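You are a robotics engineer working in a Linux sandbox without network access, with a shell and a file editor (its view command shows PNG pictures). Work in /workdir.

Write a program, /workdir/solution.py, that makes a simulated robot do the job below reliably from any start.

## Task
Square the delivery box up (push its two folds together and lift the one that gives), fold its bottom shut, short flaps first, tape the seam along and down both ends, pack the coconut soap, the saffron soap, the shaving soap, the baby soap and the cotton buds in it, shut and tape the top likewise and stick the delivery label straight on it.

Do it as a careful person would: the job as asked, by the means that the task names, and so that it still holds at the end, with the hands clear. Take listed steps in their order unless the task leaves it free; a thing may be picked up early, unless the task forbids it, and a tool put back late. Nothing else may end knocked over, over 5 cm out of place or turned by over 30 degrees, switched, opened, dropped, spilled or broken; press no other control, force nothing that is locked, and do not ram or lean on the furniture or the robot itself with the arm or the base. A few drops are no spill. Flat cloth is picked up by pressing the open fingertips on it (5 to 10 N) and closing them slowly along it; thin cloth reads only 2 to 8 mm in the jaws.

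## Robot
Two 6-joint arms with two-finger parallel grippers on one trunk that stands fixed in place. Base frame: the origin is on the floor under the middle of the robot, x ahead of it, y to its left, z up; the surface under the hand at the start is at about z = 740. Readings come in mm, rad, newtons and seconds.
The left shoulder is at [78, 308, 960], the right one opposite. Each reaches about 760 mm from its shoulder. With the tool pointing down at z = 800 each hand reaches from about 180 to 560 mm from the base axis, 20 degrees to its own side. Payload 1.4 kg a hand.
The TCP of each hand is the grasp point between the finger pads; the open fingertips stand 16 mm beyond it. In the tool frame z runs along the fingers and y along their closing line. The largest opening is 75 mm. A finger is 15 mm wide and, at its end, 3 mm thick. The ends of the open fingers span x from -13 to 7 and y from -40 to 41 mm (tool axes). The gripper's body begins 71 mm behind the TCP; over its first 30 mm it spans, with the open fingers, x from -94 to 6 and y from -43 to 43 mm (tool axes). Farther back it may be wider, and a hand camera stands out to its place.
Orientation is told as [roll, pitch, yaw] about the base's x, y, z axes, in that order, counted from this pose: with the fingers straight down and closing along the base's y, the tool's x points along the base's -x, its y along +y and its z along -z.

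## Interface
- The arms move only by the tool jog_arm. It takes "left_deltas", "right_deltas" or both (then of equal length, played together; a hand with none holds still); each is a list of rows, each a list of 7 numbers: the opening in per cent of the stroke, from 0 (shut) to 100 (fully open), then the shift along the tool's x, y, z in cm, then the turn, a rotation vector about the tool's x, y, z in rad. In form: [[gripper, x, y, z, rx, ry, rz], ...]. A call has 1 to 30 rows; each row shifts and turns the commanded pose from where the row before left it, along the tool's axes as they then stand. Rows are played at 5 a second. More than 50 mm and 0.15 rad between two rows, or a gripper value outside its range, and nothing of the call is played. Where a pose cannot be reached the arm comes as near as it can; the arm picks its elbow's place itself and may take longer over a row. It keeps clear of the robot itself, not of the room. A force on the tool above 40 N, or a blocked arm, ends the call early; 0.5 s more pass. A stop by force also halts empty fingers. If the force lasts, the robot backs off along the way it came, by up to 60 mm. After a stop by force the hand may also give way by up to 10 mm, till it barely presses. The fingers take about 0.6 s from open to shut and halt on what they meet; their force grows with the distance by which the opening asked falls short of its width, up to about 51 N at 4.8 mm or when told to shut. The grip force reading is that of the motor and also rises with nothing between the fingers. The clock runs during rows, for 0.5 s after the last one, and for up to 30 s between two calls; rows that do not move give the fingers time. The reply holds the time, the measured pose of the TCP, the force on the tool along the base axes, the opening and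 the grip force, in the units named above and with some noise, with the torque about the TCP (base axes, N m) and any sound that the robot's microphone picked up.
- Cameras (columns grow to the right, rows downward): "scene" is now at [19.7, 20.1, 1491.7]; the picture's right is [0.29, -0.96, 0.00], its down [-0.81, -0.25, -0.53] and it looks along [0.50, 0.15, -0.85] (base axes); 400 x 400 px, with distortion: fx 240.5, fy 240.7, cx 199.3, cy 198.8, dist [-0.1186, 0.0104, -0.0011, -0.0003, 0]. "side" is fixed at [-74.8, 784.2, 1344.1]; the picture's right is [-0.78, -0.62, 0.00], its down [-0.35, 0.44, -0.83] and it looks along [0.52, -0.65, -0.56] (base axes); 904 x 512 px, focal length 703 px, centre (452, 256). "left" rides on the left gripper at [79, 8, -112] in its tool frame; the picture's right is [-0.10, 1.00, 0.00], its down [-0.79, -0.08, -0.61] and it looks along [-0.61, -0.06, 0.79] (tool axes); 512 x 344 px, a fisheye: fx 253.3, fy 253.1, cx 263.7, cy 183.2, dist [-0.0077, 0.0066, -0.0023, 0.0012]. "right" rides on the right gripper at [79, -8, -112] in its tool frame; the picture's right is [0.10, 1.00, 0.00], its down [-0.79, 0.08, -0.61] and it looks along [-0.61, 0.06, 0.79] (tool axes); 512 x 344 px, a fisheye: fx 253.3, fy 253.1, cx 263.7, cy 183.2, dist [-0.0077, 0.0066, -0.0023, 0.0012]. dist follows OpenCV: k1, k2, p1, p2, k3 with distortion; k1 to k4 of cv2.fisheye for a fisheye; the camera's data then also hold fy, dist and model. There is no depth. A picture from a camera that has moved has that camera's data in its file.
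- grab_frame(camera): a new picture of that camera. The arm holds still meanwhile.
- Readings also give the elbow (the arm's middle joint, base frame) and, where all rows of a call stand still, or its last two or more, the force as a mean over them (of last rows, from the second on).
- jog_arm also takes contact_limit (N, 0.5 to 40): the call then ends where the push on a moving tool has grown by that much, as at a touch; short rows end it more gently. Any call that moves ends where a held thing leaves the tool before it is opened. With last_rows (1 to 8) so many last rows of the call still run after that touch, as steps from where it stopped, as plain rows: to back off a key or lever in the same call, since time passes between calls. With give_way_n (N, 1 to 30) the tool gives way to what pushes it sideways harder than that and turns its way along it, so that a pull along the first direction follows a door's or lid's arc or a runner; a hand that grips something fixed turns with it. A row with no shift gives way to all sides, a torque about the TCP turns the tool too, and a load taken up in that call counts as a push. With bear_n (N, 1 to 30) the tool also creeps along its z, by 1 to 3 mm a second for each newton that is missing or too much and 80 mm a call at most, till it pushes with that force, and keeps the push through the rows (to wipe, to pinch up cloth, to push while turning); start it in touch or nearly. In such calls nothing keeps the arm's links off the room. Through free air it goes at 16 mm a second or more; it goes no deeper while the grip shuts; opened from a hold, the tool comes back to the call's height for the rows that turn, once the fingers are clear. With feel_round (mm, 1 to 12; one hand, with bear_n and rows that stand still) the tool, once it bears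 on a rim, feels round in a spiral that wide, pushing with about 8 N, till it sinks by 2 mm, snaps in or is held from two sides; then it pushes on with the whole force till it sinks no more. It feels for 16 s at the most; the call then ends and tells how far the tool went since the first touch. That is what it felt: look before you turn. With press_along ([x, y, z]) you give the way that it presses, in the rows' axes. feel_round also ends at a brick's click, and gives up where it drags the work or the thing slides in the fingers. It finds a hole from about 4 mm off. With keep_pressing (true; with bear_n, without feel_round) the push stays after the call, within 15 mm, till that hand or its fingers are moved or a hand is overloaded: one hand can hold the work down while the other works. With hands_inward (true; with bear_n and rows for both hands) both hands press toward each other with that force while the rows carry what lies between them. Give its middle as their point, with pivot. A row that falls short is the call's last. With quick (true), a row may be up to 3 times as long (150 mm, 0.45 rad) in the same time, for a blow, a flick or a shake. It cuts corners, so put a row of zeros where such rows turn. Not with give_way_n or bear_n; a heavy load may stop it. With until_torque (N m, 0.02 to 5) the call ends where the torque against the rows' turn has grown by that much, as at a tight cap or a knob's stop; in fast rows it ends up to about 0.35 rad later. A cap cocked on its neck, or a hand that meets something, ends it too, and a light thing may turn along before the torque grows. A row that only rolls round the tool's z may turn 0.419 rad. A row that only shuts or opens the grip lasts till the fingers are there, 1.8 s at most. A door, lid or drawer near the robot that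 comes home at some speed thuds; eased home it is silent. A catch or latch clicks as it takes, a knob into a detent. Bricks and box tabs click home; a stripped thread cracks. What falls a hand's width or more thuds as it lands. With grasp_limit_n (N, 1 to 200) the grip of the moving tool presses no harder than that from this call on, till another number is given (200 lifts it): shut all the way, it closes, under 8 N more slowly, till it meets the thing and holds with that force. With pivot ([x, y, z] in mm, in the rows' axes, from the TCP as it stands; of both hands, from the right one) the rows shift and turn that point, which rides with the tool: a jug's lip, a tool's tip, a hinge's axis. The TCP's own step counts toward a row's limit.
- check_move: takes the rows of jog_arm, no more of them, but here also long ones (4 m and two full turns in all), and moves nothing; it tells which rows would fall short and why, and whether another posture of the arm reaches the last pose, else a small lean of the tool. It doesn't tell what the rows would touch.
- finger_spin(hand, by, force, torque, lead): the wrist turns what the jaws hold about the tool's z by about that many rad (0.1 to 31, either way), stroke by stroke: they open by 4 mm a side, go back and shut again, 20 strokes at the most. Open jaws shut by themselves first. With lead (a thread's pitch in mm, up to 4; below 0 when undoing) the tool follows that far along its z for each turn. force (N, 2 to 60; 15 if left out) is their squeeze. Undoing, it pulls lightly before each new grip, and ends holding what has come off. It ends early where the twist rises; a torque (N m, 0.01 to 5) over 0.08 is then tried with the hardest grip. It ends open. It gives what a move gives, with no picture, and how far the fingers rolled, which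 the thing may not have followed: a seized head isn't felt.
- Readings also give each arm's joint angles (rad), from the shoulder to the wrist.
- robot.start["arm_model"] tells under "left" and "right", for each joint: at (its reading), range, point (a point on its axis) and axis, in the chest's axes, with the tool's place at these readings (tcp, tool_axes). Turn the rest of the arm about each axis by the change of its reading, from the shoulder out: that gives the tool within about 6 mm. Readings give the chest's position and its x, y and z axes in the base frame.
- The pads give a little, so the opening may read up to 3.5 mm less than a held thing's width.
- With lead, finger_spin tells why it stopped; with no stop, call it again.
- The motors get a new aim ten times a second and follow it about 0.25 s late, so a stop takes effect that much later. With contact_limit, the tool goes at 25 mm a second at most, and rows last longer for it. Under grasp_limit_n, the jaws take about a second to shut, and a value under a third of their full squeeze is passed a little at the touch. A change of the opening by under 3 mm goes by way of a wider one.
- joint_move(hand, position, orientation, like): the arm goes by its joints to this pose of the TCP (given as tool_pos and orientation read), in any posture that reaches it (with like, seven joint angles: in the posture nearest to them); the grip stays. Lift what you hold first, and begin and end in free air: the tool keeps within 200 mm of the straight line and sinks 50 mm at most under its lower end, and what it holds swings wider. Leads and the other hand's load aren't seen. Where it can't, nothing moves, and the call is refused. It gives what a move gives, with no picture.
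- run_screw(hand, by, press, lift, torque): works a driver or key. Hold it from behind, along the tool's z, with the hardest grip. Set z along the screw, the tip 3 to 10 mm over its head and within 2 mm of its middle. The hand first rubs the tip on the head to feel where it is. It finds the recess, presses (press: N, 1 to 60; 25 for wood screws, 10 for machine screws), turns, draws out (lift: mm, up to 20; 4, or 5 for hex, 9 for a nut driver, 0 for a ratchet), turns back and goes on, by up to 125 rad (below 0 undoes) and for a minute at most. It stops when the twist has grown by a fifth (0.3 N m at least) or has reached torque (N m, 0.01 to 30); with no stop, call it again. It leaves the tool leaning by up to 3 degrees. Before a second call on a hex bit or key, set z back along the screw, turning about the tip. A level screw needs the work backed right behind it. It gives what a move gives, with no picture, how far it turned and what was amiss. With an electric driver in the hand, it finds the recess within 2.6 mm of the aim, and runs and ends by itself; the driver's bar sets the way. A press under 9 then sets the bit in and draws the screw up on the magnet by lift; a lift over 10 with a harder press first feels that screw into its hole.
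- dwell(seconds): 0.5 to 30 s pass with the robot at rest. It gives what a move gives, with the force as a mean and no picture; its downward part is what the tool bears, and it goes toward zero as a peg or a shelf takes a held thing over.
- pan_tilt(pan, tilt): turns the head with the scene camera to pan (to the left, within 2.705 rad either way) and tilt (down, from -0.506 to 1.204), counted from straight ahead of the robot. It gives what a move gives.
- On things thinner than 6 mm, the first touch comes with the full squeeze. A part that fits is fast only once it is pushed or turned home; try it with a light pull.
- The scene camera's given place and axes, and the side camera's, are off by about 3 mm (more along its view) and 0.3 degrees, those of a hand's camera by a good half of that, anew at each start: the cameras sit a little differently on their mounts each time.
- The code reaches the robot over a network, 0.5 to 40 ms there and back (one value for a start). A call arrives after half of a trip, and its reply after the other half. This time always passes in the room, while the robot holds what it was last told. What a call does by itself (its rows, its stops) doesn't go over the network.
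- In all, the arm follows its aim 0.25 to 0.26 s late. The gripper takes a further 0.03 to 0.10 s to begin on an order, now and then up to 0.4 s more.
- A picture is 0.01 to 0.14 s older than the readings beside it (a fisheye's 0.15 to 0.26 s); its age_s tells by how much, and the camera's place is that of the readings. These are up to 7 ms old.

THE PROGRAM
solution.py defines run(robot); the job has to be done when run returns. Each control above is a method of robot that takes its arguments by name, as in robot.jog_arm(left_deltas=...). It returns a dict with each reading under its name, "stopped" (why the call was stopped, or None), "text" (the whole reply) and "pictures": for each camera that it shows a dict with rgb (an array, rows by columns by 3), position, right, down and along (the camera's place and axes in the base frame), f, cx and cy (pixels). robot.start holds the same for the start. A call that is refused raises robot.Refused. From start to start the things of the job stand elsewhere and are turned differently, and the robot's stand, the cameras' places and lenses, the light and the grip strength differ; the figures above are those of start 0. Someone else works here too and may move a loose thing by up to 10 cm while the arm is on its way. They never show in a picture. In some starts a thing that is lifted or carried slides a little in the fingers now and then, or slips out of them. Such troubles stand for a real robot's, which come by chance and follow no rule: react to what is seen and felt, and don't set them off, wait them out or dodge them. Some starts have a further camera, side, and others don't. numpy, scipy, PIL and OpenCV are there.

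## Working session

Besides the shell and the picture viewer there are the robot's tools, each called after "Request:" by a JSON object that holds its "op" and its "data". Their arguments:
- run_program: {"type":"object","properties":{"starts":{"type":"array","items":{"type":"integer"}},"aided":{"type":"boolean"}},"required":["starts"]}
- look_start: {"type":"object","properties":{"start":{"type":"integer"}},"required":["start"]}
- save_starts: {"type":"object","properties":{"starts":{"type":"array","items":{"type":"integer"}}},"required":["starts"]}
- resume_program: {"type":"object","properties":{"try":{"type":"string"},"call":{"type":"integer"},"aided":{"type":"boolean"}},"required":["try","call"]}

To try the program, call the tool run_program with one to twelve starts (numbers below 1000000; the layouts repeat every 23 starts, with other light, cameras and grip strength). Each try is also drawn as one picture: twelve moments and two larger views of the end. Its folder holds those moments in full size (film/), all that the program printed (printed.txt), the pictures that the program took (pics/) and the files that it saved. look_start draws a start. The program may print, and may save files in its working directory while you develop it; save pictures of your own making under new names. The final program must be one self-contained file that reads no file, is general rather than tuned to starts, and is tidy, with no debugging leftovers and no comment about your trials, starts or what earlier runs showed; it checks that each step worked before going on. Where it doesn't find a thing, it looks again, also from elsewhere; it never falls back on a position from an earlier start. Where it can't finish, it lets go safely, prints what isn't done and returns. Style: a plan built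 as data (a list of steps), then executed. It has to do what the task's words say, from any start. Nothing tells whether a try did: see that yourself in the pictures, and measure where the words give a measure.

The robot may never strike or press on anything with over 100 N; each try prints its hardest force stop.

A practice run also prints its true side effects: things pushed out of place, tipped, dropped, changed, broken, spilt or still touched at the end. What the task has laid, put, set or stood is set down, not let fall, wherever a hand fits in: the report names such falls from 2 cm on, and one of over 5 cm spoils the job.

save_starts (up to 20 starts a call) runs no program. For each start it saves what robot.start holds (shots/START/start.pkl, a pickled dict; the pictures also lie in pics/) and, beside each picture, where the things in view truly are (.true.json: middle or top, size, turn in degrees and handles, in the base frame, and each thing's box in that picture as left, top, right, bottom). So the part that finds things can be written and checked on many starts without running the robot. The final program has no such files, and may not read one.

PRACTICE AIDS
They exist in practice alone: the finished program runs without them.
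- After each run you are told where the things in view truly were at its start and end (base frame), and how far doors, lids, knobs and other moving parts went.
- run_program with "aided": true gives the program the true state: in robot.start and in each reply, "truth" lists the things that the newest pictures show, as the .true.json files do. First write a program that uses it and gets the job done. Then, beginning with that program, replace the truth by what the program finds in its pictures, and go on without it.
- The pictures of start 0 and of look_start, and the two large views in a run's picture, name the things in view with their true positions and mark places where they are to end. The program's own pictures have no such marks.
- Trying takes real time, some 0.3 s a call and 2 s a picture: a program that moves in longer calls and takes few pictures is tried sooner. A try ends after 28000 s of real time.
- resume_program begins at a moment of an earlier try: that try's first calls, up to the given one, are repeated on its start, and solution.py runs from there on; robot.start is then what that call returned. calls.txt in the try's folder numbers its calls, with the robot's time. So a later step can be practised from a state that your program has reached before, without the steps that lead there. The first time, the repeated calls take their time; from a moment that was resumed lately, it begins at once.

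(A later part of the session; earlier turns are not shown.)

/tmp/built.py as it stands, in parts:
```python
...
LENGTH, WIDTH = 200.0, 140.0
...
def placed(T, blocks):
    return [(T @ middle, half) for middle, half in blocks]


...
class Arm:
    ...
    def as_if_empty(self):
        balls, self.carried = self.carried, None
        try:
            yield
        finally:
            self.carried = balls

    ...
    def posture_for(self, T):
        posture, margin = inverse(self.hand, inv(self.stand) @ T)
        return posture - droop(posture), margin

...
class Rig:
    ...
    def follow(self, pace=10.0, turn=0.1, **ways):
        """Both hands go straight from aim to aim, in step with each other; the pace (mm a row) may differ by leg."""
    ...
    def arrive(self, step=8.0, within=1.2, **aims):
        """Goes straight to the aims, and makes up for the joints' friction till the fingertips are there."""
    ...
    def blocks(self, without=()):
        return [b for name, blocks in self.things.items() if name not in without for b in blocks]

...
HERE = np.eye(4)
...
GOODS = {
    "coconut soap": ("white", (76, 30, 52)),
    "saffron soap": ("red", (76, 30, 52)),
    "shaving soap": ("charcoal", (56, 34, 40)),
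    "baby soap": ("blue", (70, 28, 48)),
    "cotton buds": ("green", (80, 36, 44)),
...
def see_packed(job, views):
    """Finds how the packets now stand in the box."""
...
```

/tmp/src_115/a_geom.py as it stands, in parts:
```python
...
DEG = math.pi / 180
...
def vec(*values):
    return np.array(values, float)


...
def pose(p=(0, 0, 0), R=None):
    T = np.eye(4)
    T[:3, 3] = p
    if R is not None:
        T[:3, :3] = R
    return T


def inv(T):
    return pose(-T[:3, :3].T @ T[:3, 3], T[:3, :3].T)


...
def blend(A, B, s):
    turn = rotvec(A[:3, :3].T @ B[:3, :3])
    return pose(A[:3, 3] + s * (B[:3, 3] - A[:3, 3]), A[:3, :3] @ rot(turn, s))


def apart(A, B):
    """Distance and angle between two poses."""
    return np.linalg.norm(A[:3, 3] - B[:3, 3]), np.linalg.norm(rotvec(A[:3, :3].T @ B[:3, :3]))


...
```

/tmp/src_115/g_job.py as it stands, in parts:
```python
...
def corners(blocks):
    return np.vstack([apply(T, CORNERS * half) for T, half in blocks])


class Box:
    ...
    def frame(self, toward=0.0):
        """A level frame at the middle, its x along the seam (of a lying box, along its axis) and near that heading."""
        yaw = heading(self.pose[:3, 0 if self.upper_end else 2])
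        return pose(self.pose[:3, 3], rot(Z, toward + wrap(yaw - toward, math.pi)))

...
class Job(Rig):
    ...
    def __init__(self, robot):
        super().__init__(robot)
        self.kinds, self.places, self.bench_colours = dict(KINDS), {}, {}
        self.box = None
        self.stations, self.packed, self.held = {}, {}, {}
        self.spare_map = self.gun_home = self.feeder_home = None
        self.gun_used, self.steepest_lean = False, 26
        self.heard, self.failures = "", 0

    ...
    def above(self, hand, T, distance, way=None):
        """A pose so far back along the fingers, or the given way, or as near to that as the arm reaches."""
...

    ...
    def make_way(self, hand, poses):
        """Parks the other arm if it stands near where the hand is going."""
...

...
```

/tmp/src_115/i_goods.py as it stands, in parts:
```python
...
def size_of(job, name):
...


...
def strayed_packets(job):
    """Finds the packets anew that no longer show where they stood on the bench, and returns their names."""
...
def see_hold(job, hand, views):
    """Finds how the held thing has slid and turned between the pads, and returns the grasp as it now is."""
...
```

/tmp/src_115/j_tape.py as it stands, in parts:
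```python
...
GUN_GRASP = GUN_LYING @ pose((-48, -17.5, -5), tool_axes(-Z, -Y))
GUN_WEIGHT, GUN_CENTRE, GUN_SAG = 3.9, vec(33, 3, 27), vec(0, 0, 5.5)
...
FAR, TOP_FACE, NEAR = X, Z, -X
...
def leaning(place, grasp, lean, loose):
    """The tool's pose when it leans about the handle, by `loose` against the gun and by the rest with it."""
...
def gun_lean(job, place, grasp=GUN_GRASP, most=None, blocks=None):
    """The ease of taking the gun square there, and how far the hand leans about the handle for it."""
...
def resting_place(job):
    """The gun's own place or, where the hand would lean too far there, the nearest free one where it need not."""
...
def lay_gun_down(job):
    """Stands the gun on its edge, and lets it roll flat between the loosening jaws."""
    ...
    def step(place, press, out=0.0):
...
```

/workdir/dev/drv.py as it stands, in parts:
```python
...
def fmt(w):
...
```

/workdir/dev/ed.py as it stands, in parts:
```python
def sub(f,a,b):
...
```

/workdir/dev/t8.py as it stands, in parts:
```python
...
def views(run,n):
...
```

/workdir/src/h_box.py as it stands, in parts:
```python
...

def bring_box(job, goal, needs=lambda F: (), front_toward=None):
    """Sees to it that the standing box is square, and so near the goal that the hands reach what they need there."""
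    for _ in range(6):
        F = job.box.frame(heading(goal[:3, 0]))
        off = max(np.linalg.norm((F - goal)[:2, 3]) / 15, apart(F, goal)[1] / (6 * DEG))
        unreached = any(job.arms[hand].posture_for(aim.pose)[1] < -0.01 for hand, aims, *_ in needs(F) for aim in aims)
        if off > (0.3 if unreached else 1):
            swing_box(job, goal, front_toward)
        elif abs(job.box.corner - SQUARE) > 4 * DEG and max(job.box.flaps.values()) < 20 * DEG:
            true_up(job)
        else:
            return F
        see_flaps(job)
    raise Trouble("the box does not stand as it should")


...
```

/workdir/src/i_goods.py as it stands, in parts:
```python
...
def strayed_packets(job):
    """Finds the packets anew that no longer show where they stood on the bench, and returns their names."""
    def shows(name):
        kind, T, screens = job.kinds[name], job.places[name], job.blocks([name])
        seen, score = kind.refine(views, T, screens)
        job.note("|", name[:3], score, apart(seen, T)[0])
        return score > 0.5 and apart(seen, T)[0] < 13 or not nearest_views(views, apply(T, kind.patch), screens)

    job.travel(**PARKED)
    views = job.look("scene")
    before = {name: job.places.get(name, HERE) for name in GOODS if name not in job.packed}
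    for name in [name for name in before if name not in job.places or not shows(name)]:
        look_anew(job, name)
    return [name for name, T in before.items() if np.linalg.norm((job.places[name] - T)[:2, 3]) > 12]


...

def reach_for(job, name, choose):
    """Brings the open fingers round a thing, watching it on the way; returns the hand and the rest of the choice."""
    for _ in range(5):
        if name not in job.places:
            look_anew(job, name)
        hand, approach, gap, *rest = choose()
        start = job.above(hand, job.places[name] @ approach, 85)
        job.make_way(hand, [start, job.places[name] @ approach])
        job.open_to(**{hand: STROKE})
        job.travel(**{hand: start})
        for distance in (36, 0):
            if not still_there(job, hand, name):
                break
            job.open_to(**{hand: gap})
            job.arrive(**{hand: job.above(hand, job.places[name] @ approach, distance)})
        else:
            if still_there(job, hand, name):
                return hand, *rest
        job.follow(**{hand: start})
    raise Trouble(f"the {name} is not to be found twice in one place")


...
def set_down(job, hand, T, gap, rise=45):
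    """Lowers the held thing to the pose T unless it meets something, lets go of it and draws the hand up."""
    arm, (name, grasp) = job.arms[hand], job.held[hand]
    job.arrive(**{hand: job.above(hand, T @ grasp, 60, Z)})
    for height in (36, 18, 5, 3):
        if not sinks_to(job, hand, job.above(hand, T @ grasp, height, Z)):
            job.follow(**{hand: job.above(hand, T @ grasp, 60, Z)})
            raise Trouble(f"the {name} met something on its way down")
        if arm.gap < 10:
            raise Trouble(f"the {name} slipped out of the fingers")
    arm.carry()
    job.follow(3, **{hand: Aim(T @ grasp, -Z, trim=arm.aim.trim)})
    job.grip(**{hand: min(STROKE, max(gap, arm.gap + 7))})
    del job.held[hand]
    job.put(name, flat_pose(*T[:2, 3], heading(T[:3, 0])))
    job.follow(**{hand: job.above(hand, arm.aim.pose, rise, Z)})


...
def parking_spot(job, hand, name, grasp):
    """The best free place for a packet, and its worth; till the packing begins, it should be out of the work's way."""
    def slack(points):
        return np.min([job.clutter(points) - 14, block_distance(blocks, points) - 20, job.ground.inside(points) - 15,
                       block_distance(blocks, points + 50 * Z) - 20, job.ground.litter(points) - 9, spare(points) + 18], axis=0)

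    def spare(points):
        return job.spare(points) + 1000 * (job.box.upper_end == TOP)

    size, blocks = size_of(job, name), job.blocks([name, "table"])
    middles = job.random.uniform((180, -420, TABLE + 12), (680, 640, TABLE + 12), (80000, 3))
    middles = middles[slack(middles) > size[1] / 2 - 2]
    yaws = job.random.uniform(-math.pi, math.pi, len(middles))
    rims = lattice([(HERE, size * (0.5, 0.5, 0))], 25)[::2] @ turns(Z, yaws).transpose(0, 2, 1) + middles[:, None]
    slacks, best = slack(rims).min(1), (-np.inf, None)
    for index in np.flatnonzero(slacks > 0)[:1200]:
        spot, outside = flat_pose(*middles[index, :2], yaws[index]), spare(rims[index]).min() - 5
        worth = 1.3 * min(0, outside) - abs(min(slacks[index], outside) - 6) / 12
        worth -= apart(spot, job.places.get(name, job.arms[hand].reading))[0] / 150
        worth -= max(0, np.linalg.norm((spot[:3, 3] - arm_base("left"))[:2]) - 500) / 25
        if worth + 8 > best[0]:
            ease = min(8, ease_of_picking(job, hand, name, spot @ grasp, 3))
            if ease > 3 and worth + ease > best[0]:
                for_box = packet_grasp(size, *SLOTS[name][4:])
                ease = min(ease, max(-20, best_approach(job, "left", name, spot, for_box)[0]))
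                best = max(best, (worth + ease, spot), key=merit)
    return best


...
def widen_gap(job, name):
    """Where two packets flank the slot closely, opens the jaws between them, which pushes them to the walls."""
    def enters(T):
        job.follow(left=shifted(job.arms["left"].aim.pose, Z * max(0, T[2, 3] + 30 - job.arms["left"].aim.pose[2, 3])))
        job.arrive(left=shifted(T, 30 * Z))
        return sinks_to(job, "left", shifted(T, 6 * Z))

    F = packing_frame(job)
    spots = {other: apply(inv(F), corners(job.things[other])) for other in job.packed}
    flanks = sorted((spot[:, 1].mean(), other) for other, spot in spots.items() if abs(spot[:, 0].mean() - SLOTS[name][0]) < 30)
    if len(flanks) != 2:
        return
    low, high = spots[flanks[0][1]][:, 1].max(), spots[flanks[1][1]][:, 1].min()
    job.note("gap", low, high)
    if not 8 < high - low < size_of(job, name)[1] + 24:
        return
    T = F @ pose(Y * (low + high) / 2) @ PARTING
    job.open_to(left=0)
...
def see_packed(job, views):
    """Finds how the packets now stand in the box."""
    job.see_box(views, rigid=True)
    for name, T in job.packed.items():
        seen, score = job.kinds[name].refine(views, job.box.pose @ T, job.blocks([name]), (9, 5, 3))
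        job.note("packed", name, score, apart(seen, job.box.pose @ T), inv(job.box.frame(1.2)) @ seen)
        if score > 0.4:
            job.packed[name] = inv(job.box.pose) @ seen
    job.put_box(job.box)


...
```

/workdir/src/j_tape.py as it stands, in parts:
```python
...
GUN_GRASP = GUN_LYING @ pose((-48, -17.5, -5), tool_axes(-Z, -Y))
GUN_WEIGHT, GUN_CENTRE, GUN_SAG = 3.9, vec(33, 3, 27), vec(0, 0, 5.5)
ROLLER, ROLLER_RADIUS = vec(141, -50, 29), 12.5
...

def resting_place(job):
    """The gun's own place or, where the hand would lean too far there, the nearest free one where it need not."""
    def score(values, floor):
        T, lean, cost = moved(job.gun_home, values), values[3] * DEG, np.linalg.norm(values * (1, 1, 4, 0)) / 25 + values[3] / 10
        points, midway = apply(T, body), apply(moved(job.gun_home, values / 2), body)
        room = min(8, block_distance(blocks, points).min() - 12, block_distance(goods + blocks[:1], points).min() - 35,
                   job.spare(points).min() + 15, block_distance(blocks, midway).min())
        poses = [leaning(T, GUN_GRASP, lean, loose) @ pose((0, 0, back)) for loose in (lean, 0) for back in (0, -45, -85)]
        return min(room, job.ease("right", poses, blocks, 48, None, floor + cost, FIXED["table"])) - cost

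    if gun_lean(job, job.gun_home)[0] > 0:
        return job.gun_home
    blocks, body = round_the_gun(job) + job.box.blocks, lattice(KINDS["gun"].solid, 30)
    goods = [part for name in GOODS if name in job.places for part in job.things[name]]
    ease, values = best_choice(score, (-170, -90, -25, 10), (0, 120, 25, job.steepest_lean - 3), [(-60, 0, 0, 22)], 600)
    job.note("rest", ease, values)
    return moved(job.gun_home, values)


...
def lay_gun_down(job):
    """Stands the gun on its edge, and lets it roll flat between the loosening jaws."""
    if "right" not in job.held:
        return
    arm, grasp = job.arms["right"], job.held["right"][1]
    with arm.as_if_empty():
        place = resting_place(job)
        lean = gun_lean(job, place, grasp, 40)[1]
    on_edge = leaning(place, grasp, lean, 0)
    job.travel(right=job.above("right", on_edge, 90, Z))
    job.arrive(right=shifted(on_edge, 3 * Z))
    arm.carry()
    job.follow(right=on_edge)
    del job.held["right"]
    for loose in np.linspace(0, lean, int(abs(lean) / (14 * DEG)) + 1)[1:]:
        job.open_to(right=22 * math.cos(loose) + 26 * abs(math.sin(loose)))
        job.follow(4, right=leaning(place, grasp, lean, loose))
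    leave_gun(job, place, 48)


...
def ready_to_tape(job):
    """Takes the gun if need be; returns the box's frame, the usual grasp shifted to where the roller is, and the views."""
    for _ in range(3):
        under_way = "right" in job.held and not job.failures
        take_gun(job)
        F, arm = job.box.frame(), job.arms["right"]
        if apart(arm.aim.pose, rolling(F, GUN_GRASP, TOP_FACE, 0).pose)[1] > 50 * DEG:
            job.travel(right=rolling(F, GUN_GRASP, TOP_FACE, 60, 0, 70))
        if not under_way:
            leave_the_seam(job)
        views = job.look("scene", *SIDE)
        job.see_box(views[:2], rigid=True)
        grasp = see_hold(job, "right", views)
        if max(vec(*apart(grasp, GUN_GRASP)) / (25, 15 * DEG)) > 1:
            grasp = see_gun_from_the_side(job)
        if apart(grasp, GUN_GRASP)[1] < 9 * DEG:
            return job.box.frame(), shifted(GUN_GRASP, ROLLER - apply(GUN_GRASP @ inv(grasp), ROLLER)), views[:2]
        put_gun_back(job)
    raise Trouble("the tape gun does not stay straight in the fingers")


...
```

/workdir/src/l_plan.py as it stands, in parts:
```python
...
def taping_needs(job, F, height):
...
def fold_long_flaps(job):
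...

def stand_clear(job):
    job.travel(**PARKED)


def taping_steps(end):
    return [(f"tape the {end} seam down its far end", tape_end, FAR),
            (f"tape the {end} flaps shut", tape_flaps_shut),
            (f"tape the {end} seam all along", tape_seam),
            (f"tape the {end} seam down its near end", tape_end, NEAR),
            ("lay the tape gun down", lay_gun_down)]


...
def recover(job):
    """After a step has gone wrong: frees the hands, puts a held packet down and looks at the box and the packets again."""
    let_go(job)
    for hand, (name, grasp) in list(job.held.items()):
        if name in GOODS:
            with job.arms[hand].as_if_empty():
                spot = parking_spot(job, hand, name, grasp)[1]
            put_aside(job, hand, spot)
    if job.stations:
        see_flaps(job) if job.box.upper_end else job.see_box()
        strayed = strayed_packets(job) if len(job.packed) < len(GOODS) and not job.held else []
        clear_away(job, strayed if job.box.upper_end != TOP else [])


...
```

```bash
cd /workdir; cat src/f_things.py; . dev/st.sh; R=115; st 143 2 40 260
```

```text
from e_sight import *

# ----------------------------------------------------------------------------------------------
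# The things of the job, and the bench round them
# ----------------------------------------------------------------------------------------------

HERE = np.eye(4)
LYING = pose((0, 0, 6.3), np.column_stack([-Y, Z, -X]))
GOODS = {
    "coconut soap": ("white", (76, 30, 52)),
    "saffron soap": ("red", (76, 30, 52)),
    "shaving soap": ("charcoal", (56, 34, 40)),
    "baby soap": ("blue", (70, 28, 48)),
    "cotton buds": ("green", (80, 36, 44)),
}
LABEL = [block(HERE, (-45, -29, -0.1), (45, 29, 0.1))]
LABEL_ON_FEEDER = pose((0, 0, 75))
GUN_LYING = pose((0, 0, 29))
GUN_RED = [block(HERE, (-151, -27.5, -14), (-20, -7.5, 14.5))] + disc(pose((38, 8, 0)), 36.5, 24.5, 25.5)
GUN_SOLID = [block(HERE, (-152, -29, -15), (-19, -6, 15)), block(HERE, (-17, -32, -29), (93, 38, 27)),
             block(HERE, (8, -47, -29), (68, 63, 27)), block(HERE, (90, -63, -29), (154, -15, 27))]


class Kind:
    """A thing that stands on the bench: what shows of it in its colour, and what it fills."""

    def __init__(self, colour, seen, yaws, solid=None, patch=None, size=None):
        self.colour, self.seen, self.yaws, self.solid = colour, seen, yaws, solid or seen
        self.patch = seen[0][0][:3, 3] if patch is None else vec(*patch)
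        self.size = size or seen[0][1][:2].sum()

    def shape(self, values):
        return placed(flat_pose(*values), self.seen)

    def refine(self, views, T, screens=(), reaches=(6, 3, 2)):
        """The pose near T that fits the views, and how well it does (0 to 1)."""
        start = (*T[:2, 3], heading(T[:3, 0]))
        values, share = settle(views, self.shape, start, vec(10, 10, 0.2), self.colour, screens, reaches)
        return flat_pose(*values), (share + contrast(views, self.shape(values), self.colour, screens)[0]) / 2

    def find(self, views, screens=(), where=True, count=6):
        """The pose that fits the views best of all on the given part of the bench, and how well it does."""
        results = [(HERE, 0.0)]
        for place in patches(views, self.colour, self.patch[2], self.size, count, where):
            seeing = nearest_views(views, vec(*place, TABLE + self.patch[2]), screens)[:4] or views[:1]
            seeds = [np.r_[place - (rot(Z, yaw * DEG) @ self.patch)[:2], yaw * DEG] for yaw in self.yaws]
            _, values = search(seeing[:3], self.shape, seeds, self.colour, screens, 6 * max(5, round(self.size / 20)))
            T, score = self.refine(seeing, flat_pose(*values), screens)
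            middle = apply(T, self.patch)
            if nearest_views(seeing, middle, screens) and block_distance(screens, middle[None])[0] > 7:
                results.append((T, score))
            if results[-1][1] > 0.72:
                break
        return max(results, key=lambda result: result[1])


def nearest_views(views, point, screens):
    """The views that show the point, the nearest first."""
    def distance(view):
        way = point - view.pose[:3, 3]
        far = np.linalg.norm(way)
        shown = view.usable(view.project(point), 25) and ray_depths(screens, view.pose[:3, 3], way / far) > far
        return far if shown else np.inf

    return sorted((view for view in views if distance(view) < np.inf), key=distance)


def packet(colour, size, base=0.0):
    return Kind(colour, [(pose((0, 0, base + size[2] / 2)), vec(*size) / 2)], range(0, 180, 15))


BOARD_FACE = block(pose(R=rot(Y, 31 * DEG)), (0, -210, 0), (3, 210, 300))
BOARD_HEM = block(pose(R=rot(Y, 31 * DEG)), (0, -210, 0), (3, 210, 110))
FEEDER = [block(HERE, (-12, -60, 0), (97, 60, 75)), block(HERE, (-21, -50, 69), (-12, 50, 75))]
KINDS = {
    "box": Kind("card", list(carton(LYING, FLAT).values()), range(-42, 43, 6),
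                [block(HERE, (-122, -171, 0), (122, 171, 13))], (0, 0, 10), 200),
    "board": Kind("white", [BOARD_HEM], range(-15, 16, 3), [BOARD_FACE, block(HERE, (15, -210, 0), (170, 210, 6))], size=420),
    "feeder": Kind("white", placed(LABEL_ON_FEEDER, LABEL), range(-48, 49, 8), FEEDER + placed(LABEL_ON_FEEDER, LABEL)),
    "gun": Kind("red", placed(GUN_LYING, GUN_RED), range(-130, -20, 6), placed(GUN_LYING, GUN_SOLID), (38, 8, 54), 72),
    "label": Kind("white", LABEL, range(0, 180, 10)),
    **{name: packet(*looks) for name, looks in GOODS.items()},
}


class Ground:
    """The bench's extent, and the distance to whatever stands on it besides the known things."""

    LOW, BROAD = 45.0, 19.0

    def __init__(self, views):
        self.bare = np.zeros(FLOOR.shape[:2], bool)
        for view in views:
            bench = ndimage.binary_opening(view.likeness("bench") > 0.5, np.ones((3, 3))).astype(np.float32)
            self.bare |= self._seen(view) & (sample(bench, view.project(FLOOR)) > 0.9)
        broad = ndimage.binary_opening(self.bare, np.ones((5, 5)))
        labels, _ = ndimage.label(ndimage.binary_dilation(broad, iterations=14))
        cells = FLOOR[broad & (labels == np.bincount(labels[labels > 0]).argmax())][:, :2]
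        frame = flat_pose(0, 0, wrap(cv2.minAreaRect(cells.astype(np.float32))[2] * DEG, math.pi / 2))
        low, high = np.percentile(cells @ frame[:2, :2], (0.3, 99.7), axis=0)
        self.bench = block(frame, (*low, -500), (*high, 500))
        self.beyond = [block(frame, (low[0], low[1] - 900, 0), (high[0], low[1] - 25, 50)),
                       block(frame, (high[0] + 10, -1500, 0), (high[0] + 300, 1500, 900))]
        self.distances = self.litter_map = None

    @staticmethod
    def _seen(view):
        steep = np.linalg.norm(FLOOR - view.pose[:3, 3], axis=-1) < 2.4 * (view.pose[2, 3] - TABLE)
        return steep & view.usable(view.project(FLOOR))

    def map_clutter(self, views, known):
        """Whatever covers the bench is taken to be low, or tall where its foot is broad."""
        covered = np.zeros(FLOOR.shape[:2], bool)
        for view in views:
            behind = view.covered([(T, half + 7) for T, half in known]).astype(np.float32)
            covered |= self._seen(view) & (sample(behind, view.project(FLOOR)) < 0.5)
        covered &= ~self.bare & (self.inside(FLOOR) > 14) & (block_distance(known, FLOOR) > 8)
        depth = CELL * ndimage.distance_transform_edt(ndimage.binary_opening(covered, np.ones((2, 2))))
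        top = np.select([depth > self.BROAD, depth > 0], [TALLEST, self.LOW], -1.0)
        filled = ndimage.maximum_filter(top, 2)[::2, ::2, None] >= np.arange(0, 320, 10.0)
        self.distances = np.minimum(10 * ndimage.distance_transform_edt(~filled), 500) - 5

    def map_litter(self, views, known):
        """Thin things show as specks in the nearest view; the bench between specks that lie close together is not free."""
        specks, nearest = False, np.inf
        for view in views:
            coded = np.clip(128 + 80 * view.tints, 0, 255).astype(np.uint8)
            odd = cv2.absdiff(coded, cv2.medianBlur(coded, 11)).max(-1) > 9
            behind = view.covered([(T, half + 8) for T, half in known]) | view.hidden
            behind = ndimage.maximum_filter(behind, 13 if view.camera in SIDE else 5)
            odd, behind = (sample(mask.astype(np.float32), view.project(FLOOR)) > 0.2 for mask in (odd, behind))
            distance = np.where(self._seen(view) & ~behind, np.linalg.norm(FLOOR - view.pose[:3, 3], axis=-1), np.inf)
            specks, nearest = np.where(distance < nearest, odd, specks), np.minimum(nearest, distance)
        far = CELL * ndimage.distance_transform_edt(~(specks & (self.inside(FLOOR) > 25)))
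        self.litter_map = np.where(far > 50, far, 50 - CELL * ndimage.distance_transform_edt(far <= 50))

    def litter(self, points):
        return on_floor(self.litter_map, points)

    def clutter(self, points):
        index = np.moveaxis(points - FLOOR[0, 0], -1, 0) / 10
        return ndimage.map_coordinates(self.distances, index, order=1, mode="nearest")

    def inside(self, points):
        return -block_distance([self.bench], points)
STEP 2 call 63 t 120: make room 
   63 label left -3.1 [91 45 0.60] 
   63 label right -6.5 [110 45 0.93] 
   63 nudge 24 18 [-0.01 35] | 2.7 0.17 | 7.5 1.4 | 12 3.3 | 16 6.3 | 11 8.3 | 6.4 9.6 | 6.5 10 | -2.7 9.8 
   83 feeder 0.76 <223 -162 -2> 
   83 label left 0.82 [89 45 0.95] 
   83 label right -8.1 [110 47 0.61] 
   83 nudge 12 18 [0.03 32] | 1.4 -0.05 | 5.9 0.81 | 11 2.4 | 13 4.6 | 9.1 6.7 | 9.2 8.8 | 8.2 11 | 1.9 11 
   103 feeder 0.77 <227 -166 -4> 
   103 move shaving soap left 10 7.6 <427 394 124> 
   103 move shaving soap right -15 0 None 
   106 close look shaving soap 0.67 (1.6 0.02) 
   110 close look shaving soap 0.90 (0.28 0.01) 
   114 close look shaving soap 0.84 (0.59 0.01) | gap -0.40 
   119 hold shaving soap 0.95 [-0.30 0.24 1.9] [-0.23 -0.99 0.08] [0.00 0.00 0.00] | 0.47 | 0.60 | 0.18 | -1.7 
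   129 move baby soap left 10 7.1 <553 275 75> 
   129 move baby soap right 8.0 -0.61 <584 0 -144> 
   132 close look baby soap 0.69 (9.4 0.02) 
   133 move baby soap left 10 7.1 <554 260 -87> 
   133 move baby soap right 8.2 -7.1 <440 -165 -130> 
   136 close look baby soap 0.72 (7.6 0.01) 
   140 close look baby soap 0.61 (5.6 0.02) | tipped 0.48 
   145 close look baby soap 0.40 (0.41 0.00) | tipped 0.23 | gap -0.40 
   150 hold baby soap 0.92 [-2.2 0.13 -4.7] [-0.45 -1.4 0.48] [0.00 0.00 0.00] | 9.8 | 10.0 
   156 TROUBLE the baby soap met something on its way down make_room:141 clear_away:132 move_packet:216 put_aside:225 set_down:131 
   160 hold baby soap 1.0 [0.32 0.07 -0.53] [-0.71 -1.5 -0.17] [0.00 0.00 0.00] | 9.0 | 9.7 
   166 TROUBLE the baby soap met something on its way down recover:249 put_aside:225 set_down:131 
   170 hold baby soap 1.0 [1.1 -0.07 -1.2] [-0.56 -2.9 0.13] [0.00 0.00 0.00] | 8.4 | 9.0 
   176 TROUBLE the baby soap met something on its way down recover:249 put_aside:225 set_down:131 
   180 hold baby soap 1.0 [-0.10 -0.10 -1.8] [-0.76 0.74 -0.45] [0.00 0.00 0.00] | 11 | 12 
   186 TROUBLE the baby soap met something on its way down recover:249 put_aside:225 set_down:131 
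FAILED step 2 call 186: Trouble('the baby soap met something on its way down') attempt:260 recover:249 put_aside:225 set_down:131 
```

```bash
cd /workdir; sed -n '/def arrive/,/def grip/p' src/d_rig.py | head -50; grep -n "cannot reach" -B8 src/d_rig.py | head -40; grep -n "^LENGTH\|WIDTH =" src/*.py; cat dev/t8.py | head -40; . dev/st.sh; R=115; st 160 17 40 200
```

```text
    def arrive(self, step=8.0, within=1.2, **aims):
        """Goes straight to the aims, and makes up for the joints' friction till the fingertips are there."""
        before = {hand: self.arms[hand].aim for hand in aims}
        self.follow(step, **aims)
        if any(np.linalg.norm(self.arms[hand].shortfall()) > 25 for hand in aims):
            self.follow(step, **before)
            raise Trouble("something holds a hand back")
        for _ in range(2):
            if any(np.linalg.norm(self.arms[hand].shortfall()) > within for hand in aims):
                self.feel(most=GENTLE, **aims)

    def _add_row(self, tracks, aims):
        orders = {hand: (tracks[hand][-1][1], self.arms[hand].order(aim)) for hand, aim in aims.items()}
        parts = int(max((vec(*apart(*pair)) / (48, 0.145)).max() for pair in orders.values())) + 1
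        for hand, (before, after) in orders.items():
            tracks[hand] += [(aims[hand], blend(before, after, (part + 1) / parts)) for part in range(parts)]

    def open_to(self, **gaps):
        """Sets the openings that the fingers take on during the next move."""
        for hand, gap in gaps.items():
            self.arms[hand].opening = gap

    def grip(self, limit=FULL_GRIP, **gaps):
114-        """Joint torques for each newton along the base axes at a point of the tool."""
115-        T, points, axes, _ = chain(self.hand, posture)
116-        return np.cross(axes, apply(T, at) - points) / 1000
117-
118-    def order(self, aim):
119-        """The command that brings the tool to the aim."""
120-        posture, margin = self.posture_for(aim.pose)
121-        if margin < -0.03:
122:            raise Trouble(f"the {self.hand} hand cannot reach {aim.pose[:3, 3].round()}")
--
362-    def travel(self, step=40.0, **goals):
363-        """Takes the hands to their goals through free air, both at once where their ways are apart."""
364-        standing = {hand: arm.posture() for hand, arm in self.arms.items()}
365-        paths = {}
366-        for hand, goal in goals.items():
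367-            arm, other = self.arms[hand], self.other(hand)
368-            posture, margin = arm.posture_for(goal.pose if isinstance(goal, Aim) else goal)
369-            if margin < -0.03:
370:                raise Trouble(f"the {hand} hand cannot reach its goal")
src/b_model.py:8:LENGTH, WIDTH = 200.0, 140.0
"""offline: stations and make_room plans on the surveyed layouts"""
import sys; sys.path.insert(0,'/workdir/dev')
import drv; from drv import *
drv.log=say
class Fake: start=pickle.load(open('/workdir/shots/4/start.pkl','rb'))
def fake(k):
    P,G,A=pickle.load(open(f'/tmp/sc{k}.pkl','rb')); job=XJob(Fake); job.truth={}; job.ground=G; job.things['room']=G.beyond
    for n,T in P.items(): job.put(n,T) if n!='box' else job.put_box(Box(T@LYING,FLAT))
    return job
if __name__=='__main__':
  for k in eval(sys.argv[1]):
    job=fake(k); t=time.time(); job.note=lambda *w:print(*map(fmt,w[1:]),end=' | '); print(k,fmt(job.box.frame()),end=' '); plan_stations(job); label_approach(job)
    print([n[:3] for n in GOODS if job.spare(lattice(job.things[n])).min()<0],round(time.time()-t))
def load(f):
    job=XJob(Fake); job.__dict__.update(pickle.load(open(glob.glob(f)[0],'rb'))); job.truth={}; return job
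def views(run,n):
    "the job as it was at that look, and the views"
    D=sorted(glob.glob(f'/workdir/runs/{run}*'))[0]; job=load(sorted(glob.glob(D+'/ck*.pkl'),key=os.path.getmtime)[-1]); V,d=pickle.load(open(f'{D}/views{n}.pkl','rb')); job.__dict__.update(d); return job,[fat(v) for v in V]
def draw(V,blocks,screens=(),size=420,out='/workdir/view/a.jpg',zoom=None):
    ims=[]
    for v in V:
        o=Outline(v,blocks,screens,4.); p=v.project(corners(blocks)); c=(p.min(0)+p.max(0))/2; s=zoom or size/(1.5*np.ptp(p,axis=0).max()+10)
        M=np.array([[s,0,size/2-s*c[0]],[0,s,size/2-s*c[1]]]); im=cv2.warpAffine(v.rgb,M,(size,size),flags=cv2.INTER_CUBIC); im=(255*(im/255.)**.75).astype(np.uint8)
        for q,k in zip(o.pixels,o.outer): cv2.circle(im,tuple((M@np.r_[q,1]).round().astype(int).tolist()),1,(0,255,0) if k else (255,255,0),-1)
        ims.append(im)
    cv2.imwrite(out,np.hstack(ims)[...,::-1])
def face_pics(job,V,face,scale=2):
    F=job.box.frame(); ims=[]
    a,b=np.meshgrid(np.arange(120,-120,-1/scale) if face=='top' else np.arange(70,-50,-1/scale),np.arange(60,-60,-1/scale),indexing='ij')
    P=np.dstack([a,b,0*a+LID] if face=='top' else [0*a+(END if face=='far' else -END),b,a])
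    for v in V:
        p=v.project(apply(F,P)); im=sample(v.rgb,p).copy(); im[~v.usable(p)]//=2; ims.append((255*(im/255.)**.75).astype(np.uint8))
    return ims
STEP 17 call 649 t 1092: pack the cotton buds 
   649 slot 5.1 -428 [-50 28 180 -6.3 2.9 4.5] 
   649 move cotton buds left 1.6 5.7 <512 379 -144> 
   649 move cotton buds right -194 0 None 
   652 close look cotton buds 0.70 (4.9 0.04) 
   657 close look cotton buds 0.75 (6.5 0.09) 
   657 TROUBLE the left hand cannot reach [669. 106. 768.] pack:368 reach_for:97 choose:355 move_packet:214 reach_for:106 arrive:254 follow:235 order:122 
   664 box 0.89 [0 0 0 90 0 -2 0 -3] | cot 0.82 10 
   671 box 0.93 [-1 0 0 90] 
   671 packed coconut soap 0.62 (0.84 0.03) <51 46 -5> 
   671 packed saffron soap 0.68 (6.4 0.08) <50 -60 -3> 
   671 packed shaving soap 0.56 (1.2 0.04) <-41 -26 179> 
   671 packed baby soap 0.89 (0.72 0.01) <52 3 -2> 
   671 slot 5.1 -380 [-50 28 180 -6.3 2.9 4.5] 
   671 move cotton buds left 8.1 5.7 <522 368 96> 
   671 move cotton buds right -249 0 None 
   674 close look cotton buds 0.93 (8.9 0.12) 
   675 move cotton buds left 3.0 5.6 <455 383 124> 
   675 move cotton buds right -220 0 None 
   678 close look cotton buds 0.70 (3.4 0.04) 
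   683 close look cotton buds 0.75 (5.2 0.08) 
   683 TROUBLE the left hand cannot reach [669. 107. 768.] pack:368 reach_for:97 choose:355 move_packet:214 reach_for:106 arrive:254 follow:235 order:122 
   690 box 0.90 [1 1 0 89 0 -2 1 -3] | cot 0.75 8.5 
   697 box 0.94 [-1 -1 0 89] 
   697 packed coconut soap 0.63 (0.29 0.01) <51 46 -5> 
   697 packed saffron soap 0.64 (0.31 0.00) <50 -60 -3> 
   697 packed shaving soap 0.56 (0.45 0.04) <-41 -26 -178> 
   697 packed baby soap 0.88 (0.13 0.00) <52 3 -2> 
   697 slot 5.1 -379 [-50 28 180 -6.3 2.9 4.5] 
   697 move cotton buds left 8.0 5.6 <508 381 146> 
   697 move cotton buds right -259 0 None 
   700 close look cotton buds 0.91 (8.3 0.13) 
   701 move cotton buds left 4.5 5.8 <568 221 103> 
   701 move cotton buds right -216 0 None 
   704 close look cotton buds 0.68 (3.1 0.08) 
   709 close look cotton buds 0.70 (6.2 0.09) 
   709 TROUBLE the left hand cannot reach [665. 109. 768.] pack:368 reach_for:97 choose:355 move_packet:214 reach_for:106 arrive:254 follow:235 order:122 
   715 box 0.89 [1 1 0 89 0 -2 1 -3] | cot 0.75 11 
   722 box 0.94 [-1 -1 0 89] 
   722 packed coconut soap 0.63 (0.22 0.01) <51 46 -5> 
```

```bash
cd /workdir; cat > /tmp/e116.py <<'EOF'
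import sys; sys.path.insert(0,'/workdir/dev')
from ed import *
I,J,L,G,H='src/i_goods.py','src/j_tape.py','src/l_plan.py','src/g_job.py','src/h_box.py'
sub(I,'''def reach_for(job, name, choose):
''','''def nearest_reached(arm, wanted, planned):
    """The wanted pose or, at the end of the arm's reach, one nearer to the planned one with the jaws centred alike."""
    centred = planned @ pose(Y * (inv(planned) @ wanted)[1, 3])
    return max((blend(wanted, centred, share) for share in (0, 0.3, 0.6, 1)), key=lambda T: min(-0.02, arm.posture_for(T)[1]))


def reach_for(job, name, choose):
''')
sub(I,'''        start = job.above(hand, job.places[name] @ approach, 85)
        job.make_way(hand, [start, job.places[name] @ approach])
''','''        planned = job.places[name] @ approach
        start = job.above(hand, planned, 85)
        job.make_way(hand, [start, planned])
''')
sub(I,'''            job.arrive(**{hand: job.above(hand, job.places[name] @ approach, distance)})
''','''            goal = nearest_reached(job.arms[hand], job.places[name] @ approach, planned)
            job.arrive(**{hand: job.above(hand, goal, distance)})
''')
sub(I,'''    before = {name: job.places.get(name, HERE) for name in GOODS if name not in job.packed}
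''','''    elsewhere = [*job.packed, *(name for name, _ in job.held.values())]
    before = {name: job.places.get(name, HERE) for name in GOODS if name not in elsewhere}
''')
sub(I,'''            job.follow(**{hand: job.above(hand, T @ grasp, 60, Z)})
            raise Trouble''','''            job.follow(**{hand: job.above(hand, T @ grasp, 60, Z)})
            job.taken_spots += placed(T, job.kinds[name].solid)
            raise Trouble''')
sub(I,'''    size, blocks = size_of(job, name), job.blocks([name, "table"])
''','''    size, blocks = size_of(job, name), job.blocks([name, "table"]) + job.taken_spots
''')
sub(I,'''        if score > 0.4:
            job.packed[name] = inv(job.box.pose) @ seen
''','''        extent = np.abs(corners(placed(inv(job.box.frame()) @ seen, job.kinds[name].solid))[:, :2]).max(0)
        if score > 0.4 and (extent < vec(LENGTH, WIDTH) / 2 + 13).all():
            job.packed[name] = inv(job.box.pose) @ seen
''')
sub(I,'SLOTS[name][0]) < 30)','SLOTS[name][0]) < 40)')
sub(G,'''        self.stations, self.packed, self.held = {}, {}, {}
''','''        self.stations, self.packed, self.held, self.taken_spots = {}, {}, {}, []
''')
sub(H,'''def bring_box(job, goal,''','''def out_of_reach(job, needs):
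    return any(job.arms[hand].posture_for(aim.pose)[1] < -0.01 for hand, aims, *_ in needs for aim in aims)


def bring_box(job, goal,''')
sub(H,'''        unreached = any(job.arms[hand].posture_for(aim.pose)[1] < -0.01 for hand, aims, *_ in needs(F) for aim in aims)
        if off > (0.3 if unreached else 1):
''','''        if off > (0.3 if out_of_reach(job, needs(F)) else 1):
''')
sub(L,'''def stand_clear(job):''','''def tape_within_reach(job, step, *arguments):
    """Till its flaps are taped, a box that has been pushed out of the gun's reach can be brought back."""
    if job.failures and out_of_reach(job, taping_needs(job, job.box.frame(), 0 * Z)):
        lay_gun_down(job)
        fold_long_flaps(job)
    step(job, *arguments)


def stand_clear(job):''')
sub(L,'''far end", tape_end, FAR),''','''far end", tape_within_reach, tape_end, FAR),''')
sub(L,'''flaps shut", tape_flaps_shut),''','''flaps shut", tape_within_reach, tape_flaps_shut),''')
sub(L,'''        if name in GOODS:
            with job.arms[hand].as_if_empty():
''','''        if name in GOODS:
            with contextlib.suppress(Trouble):
                strayed_packets(job)
            with job.arms[hand].as_if_empty():
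''')
sub(L,'tries=4','tries=6')
sub(J,'''def resting_place(job):
''','''def resting_place(job, grasps=(GUN_GRASP,)):
''')
sub(J,'''        poses = [leaning(T, GUN_GRASP, lean, loose) @ pose((0, 0, back)) for loose in (lean, 0) for back in (0, -45, -85)]
''','''        poses = [leaning(T, grasp, lean, loose) @ pose((0, 0, back))
                 for grasp in grasps for loose in (lean, 0) for back in (0, -45, -85)]
''')
sub(J,'''    if gun_lean(job, job.gun_home)[0] > 0:
        return job.gun_home
''','''    if all(gun_lean(job, job.gun_home, grasp)[0] > 0 for grasp in grasps):
        return job.gun_home
''')
sub(J,'''        place = resting_place(job)
''','''        place = resting_place(job, [GUN_GRASP] + [grasp] * (apart(grasp, GUN_GRASP)[1] > ASKEW))
''')
sub(J,'''apart(grasp, GUN_GRASP)[1] < 9 * DEG''','''apart(grasp, GUN_GRASP)[1] < ASKEW''')
sub(J,'''GUN_WEIGHT, GUN_CENTRE, GUN_SAG = 3.9, vec(33, 3, 27), vec(0, 0, 5.5)''','''GUN_WEIGHT, GUN_CENTRE, GUN_SAG, ASKEW = 3.9, vec(33, 3, 27), vec(0, 0, 5.5), 9 * DEG''')
EOF
dev/py /tmp/e116.py; grep -n "def apart" -A4 src/a_geom.py; grep -n "def blend" -A4 src/a_geom.py; sed -n '/^class Sight/,/def likeness/p' src/e_sight.py
cat > /tmp/t116.py <<'EOF'
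import sys; sys.path.insert(0,'/workdir/dev')
from t8 import *
job,V=views('115_start138',278); job.taken_spots=[]
job.note=lambda *w:print(*map(fmt,w))
g=see_hold(job,'right',V)
with job.arms['right'].as_if_empty():
    t=time.time(); P0=resting_place(job); print(fmt(P0),gun_lean(job,P0,g,40))
    P=resting_place(job,[GUN_GRASP]+[g]*(apart(g,GUN_GRASP)[1]>ASKEW)); print(fmt(P),gun_lean(job,P,g,40),gun_lean(job,P),time.time()-t, fmt(job.gun_home))
EOF
dev/py /tmp/t116.py
```

```text
71:def apart(A, B):
72-    """Distance and angle between two poses."""
73-    return np.linalg.norm(A[:3, 3] - B[:3, 3]), np.linalg.norm(rotvec(A[:3, :3].T @ B[:3, :3]))
74-
75-
66:def blend(A, B, s):
67-    turn = rotvec(A[:3, :3].T @ B[:3, :3])
68-    return pose(A[:3, 3] + s * (B[:3, 3] - A[:3, 3]), A[:3, :3] @ rot(turn, s))
69-
70-
class Sight(View):
    """A view with its colours, and with the parts that the robot itself hides."""

    def __init__(self, data, rig, camera, bench=None):
        super().__init__(data)
        self.camera, self.likenesses = camera, {}
        if camera in SIDE:
            arm = rig.arms[camera]
            self.angles, self.mount = arm.posture() - arm.zeros, inv(arm.reading) @ self.pose
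            self.pose = arm.tool() @ self.mount @ arm.camera_seat
        self.grid = np.dstack(np.meshgrid(np.arange(1.5, self.width, 4), np.arange(1.5, self.height, 4)))
        eye, rays = self.pose[:3, 3], self.rays(self.grid)
        palms = [block(arm.tool(), (-94, -46, -100), (6, 46, -61)) for arm in rig.arms.values()]
        hidden = np.isfinite(ray_depths(FIXED["trunk"] + palms, eye, rays))
        for hand, arm in rig.arms.items():
            with arm.as_if_empty():
                centres, radii = arm.body(arm.posture(), arm.gap)
            ways = centres[0] - eye
            square = (ways ** 2).sum(1) - (radii + (2 if hand == camera else 8)) ** 2
            seen = np.linalg.norm(ways, axis=1) > 55
            hidden |= (rays @ ways[seen].T > np.sqrt(square[seen])).any(-1)
        self.hidden = self._full_size(hidden)
        light = np.log(cv2.GaussianBlur(self.rgb.astype(np.float32), (0, 0), 0.8) + 10)
        red, green, blue = light[..., 0], light[..., 1], light[..., 2]
        tints = np.dstack([red - blue, green - (red + blue) / 2, light.mean(2)])
        ahead = np.abs(self.on_level(self.grid, TABLE)[..., :2] - (520, 100)) < (330, 520)
        self.bench = self._bench_colour(sample(tints, self.grid)[ahead.all(-1) & self.usable(self.grid)], bench)
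        self.tints = tints - self.bench.astype(np.float32)

    @staticmethod
    def _bench_colour(tints, known):
        """The commonest colour among the bluest pixels, or near the colour known from before."""
        colour = np.median(tints[tints[:, 0] <= np.percentile(tints[:, 0], 20)], 0) if known is None else known
        for _ in range(4):
            near = (np.abs(tints - colour) < (0.1, 0.06, 0.45)).all(1)
            if near.sum() > 150:
                colour = np.median(tints[near], 0)
        return colour

    def _full_size(self, coarse):
        return cv2.resize(coarse.astype(np.float32), (self.width, self.height)) > 0.1

    def covered(self, blocks):
        return self._full_size(np.isfinite(ray_depths(blocks, self.pose[:3, 3], self.rays(self.grid))))

    def likeness(self, colour):
hold gun 0.62 [-2.9 0.36 23] [0.18 -21 -0.78] [0.30 -1.5 -0.74]
<610 -86 -76> (np.float64(-18.984972142738673), 0.4886921905584123)Traceback (most recent call last):
  File "/tmp/t116.py", line 8, in <module>
    P=resting_place(job,[GUN_GRASP]+[g]*(apart(g,GUN_GRASP)[1]>ASKEW)); print(fmt(P),gun_lean(job,P,g,40),gun_lean(job,P),time.time()-t, fmt(job.gun_home))
                                    ~~~^^~~~~~~~~~~~~~~~~~~~~~~~~~~~~
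TypeError: can't multiply sequence by non-int of type 'numpy.bool'
```

```bash
cd /workdir; cat > /tmp/e.py <<'EOF'
import sys; sys.path.insert(0,'/workdir/dev')
from ed import *
sub('src/j_tape.py','''[GUN_GRASP] + [grasp] * (apart(grasp, GUN_GRASP)[1] > ASKEW))''','''(GUN_GRASP, grasp) if apart(grasp, GUN_GRASP)[1] > ASKEW else (GUN_GRASP,))''')
sub('/tmp/t116.py','[GUN_GRASP]+[g]*(apart(g,GUN_GRASP)[1]>ASKEW)','(GUN_GRASP,g)')
EOF
dev/py /tmp/e.py; cat >> /tmp/t116.py <<'EOF'
job,V=views('115_start138',363); job.taken_spots=[]
print(out_of_reach(job,taping_needs(job,job.box.frame(),0*Z)))
job,V=views('115_start155',548); job.taken_spots=[]; job.note=lambda *w:print(*map(fmt,w))
see_packed(job,V); print({n:fmt(inv(job.box.frame(1.2))@job.box.pose@T) for n,T in job.packed.items()})
job,V=views('115_start160',671); job.taken_spots=[]; job.note=lambda *w:print(*map(fmt,w))
see_packed(job,V); print({n:fmt(inv(job.box.frame(1.2))@job.box.pose@T) for n,T in job.packed.items()})
EOF
dev/py /tmp/t116.py & dev/py dev/dry.py "[22]" TROUBLE | tail -5; wait
```

```text
hold gun 0.62 [-2.9 0.36 23] [0.18 -21 -0.78] [0.30 -1.5 -0.74]
<610 -86 -76> (np.float64(-18.984972142738673), 0.4886921905584123)
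rest 0.30 [-5.1 -24 22 10]
<604 -110 -53> (5.581120979521361, 0.20943951023931956) (5.79056048976068, 0.10471975511965978) 3.419137954711914 <610 -86 -76>
True
box 0.92 [-0.25 -0.67 0.00 1.5]
packed coconut soap 0.59 (39 0.09) <88 45 -2>
packed saffron soap 0.71 (1.5 0.01) <48 -28 -1>
packed shaving soap 0.65 (5.2 0.01) <-44 -26 180>
{'coconut soap': '<50 35 3>', 'saffron soap': '<48 -28 -1>', 'shaving soap': '<-44 -26 180>'}
box 0.93 [-1.1 -0.07 -0.00 1.6]
packed coconut soap 0.62 (0.84 0.03) <51 46 -5>
packed saffron soap 0.68 (6.4 0.08) <50 -60 -3>
packed shaving soap 0.56 (1.2 0.04) <-41 -26 179>
packed baby soap 0.89 (0.72 0.01) <52 3 -2>
{'coconut soap': '<51 46 -5>', 'saffron soap': '<50 -60 -3>', 'shaving soap': '<-41 -26 179>', 'baby soap': '<52 3 -2>'}
22 ok calls 590 pics 162 t 1184 cpu 67 {('arms', 'fold_flaps'): 13, 'heave': 4}
```

```bash
cd /workdir; rm -rf /tmp/src_116; cp -r src /tmp/src_116; python3 dev/build.py; cp solution.py /tmp/solution_116.py; grep -n "note(\|open(\|pickle\|truth" solution.py | head; head -30 solution.py; dev/py -c "import solution; print(len(solution.PLAN))"
```

```text
3140 lines; unused [] undefined [] long 0
import contextlib
import math

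import cv2
import numpy as np
from scipy import ndimage
from scipy.spatial.distance import cdist
from scipy.spatial.transform import Rotation

# ----------------------------------------------------------------------------------------------
# Geometry (mm and rad; poses are 4 x 4 matrices in the base frame)
# ----------------------------------------------------------------------------------------------

X, Y, Z = np.eye(3)
DEG = math.pi / 180
TABLE = 740.0
DOWN = np.diag([-1.0, 1.0, -1.0])


def vec(*values):
    return np.array(values, float)


def merit(option):
    return option[0]


def unit(v):
    v = np.asarray(v, float)
    return v / np.linalg.norm(v)
30
```

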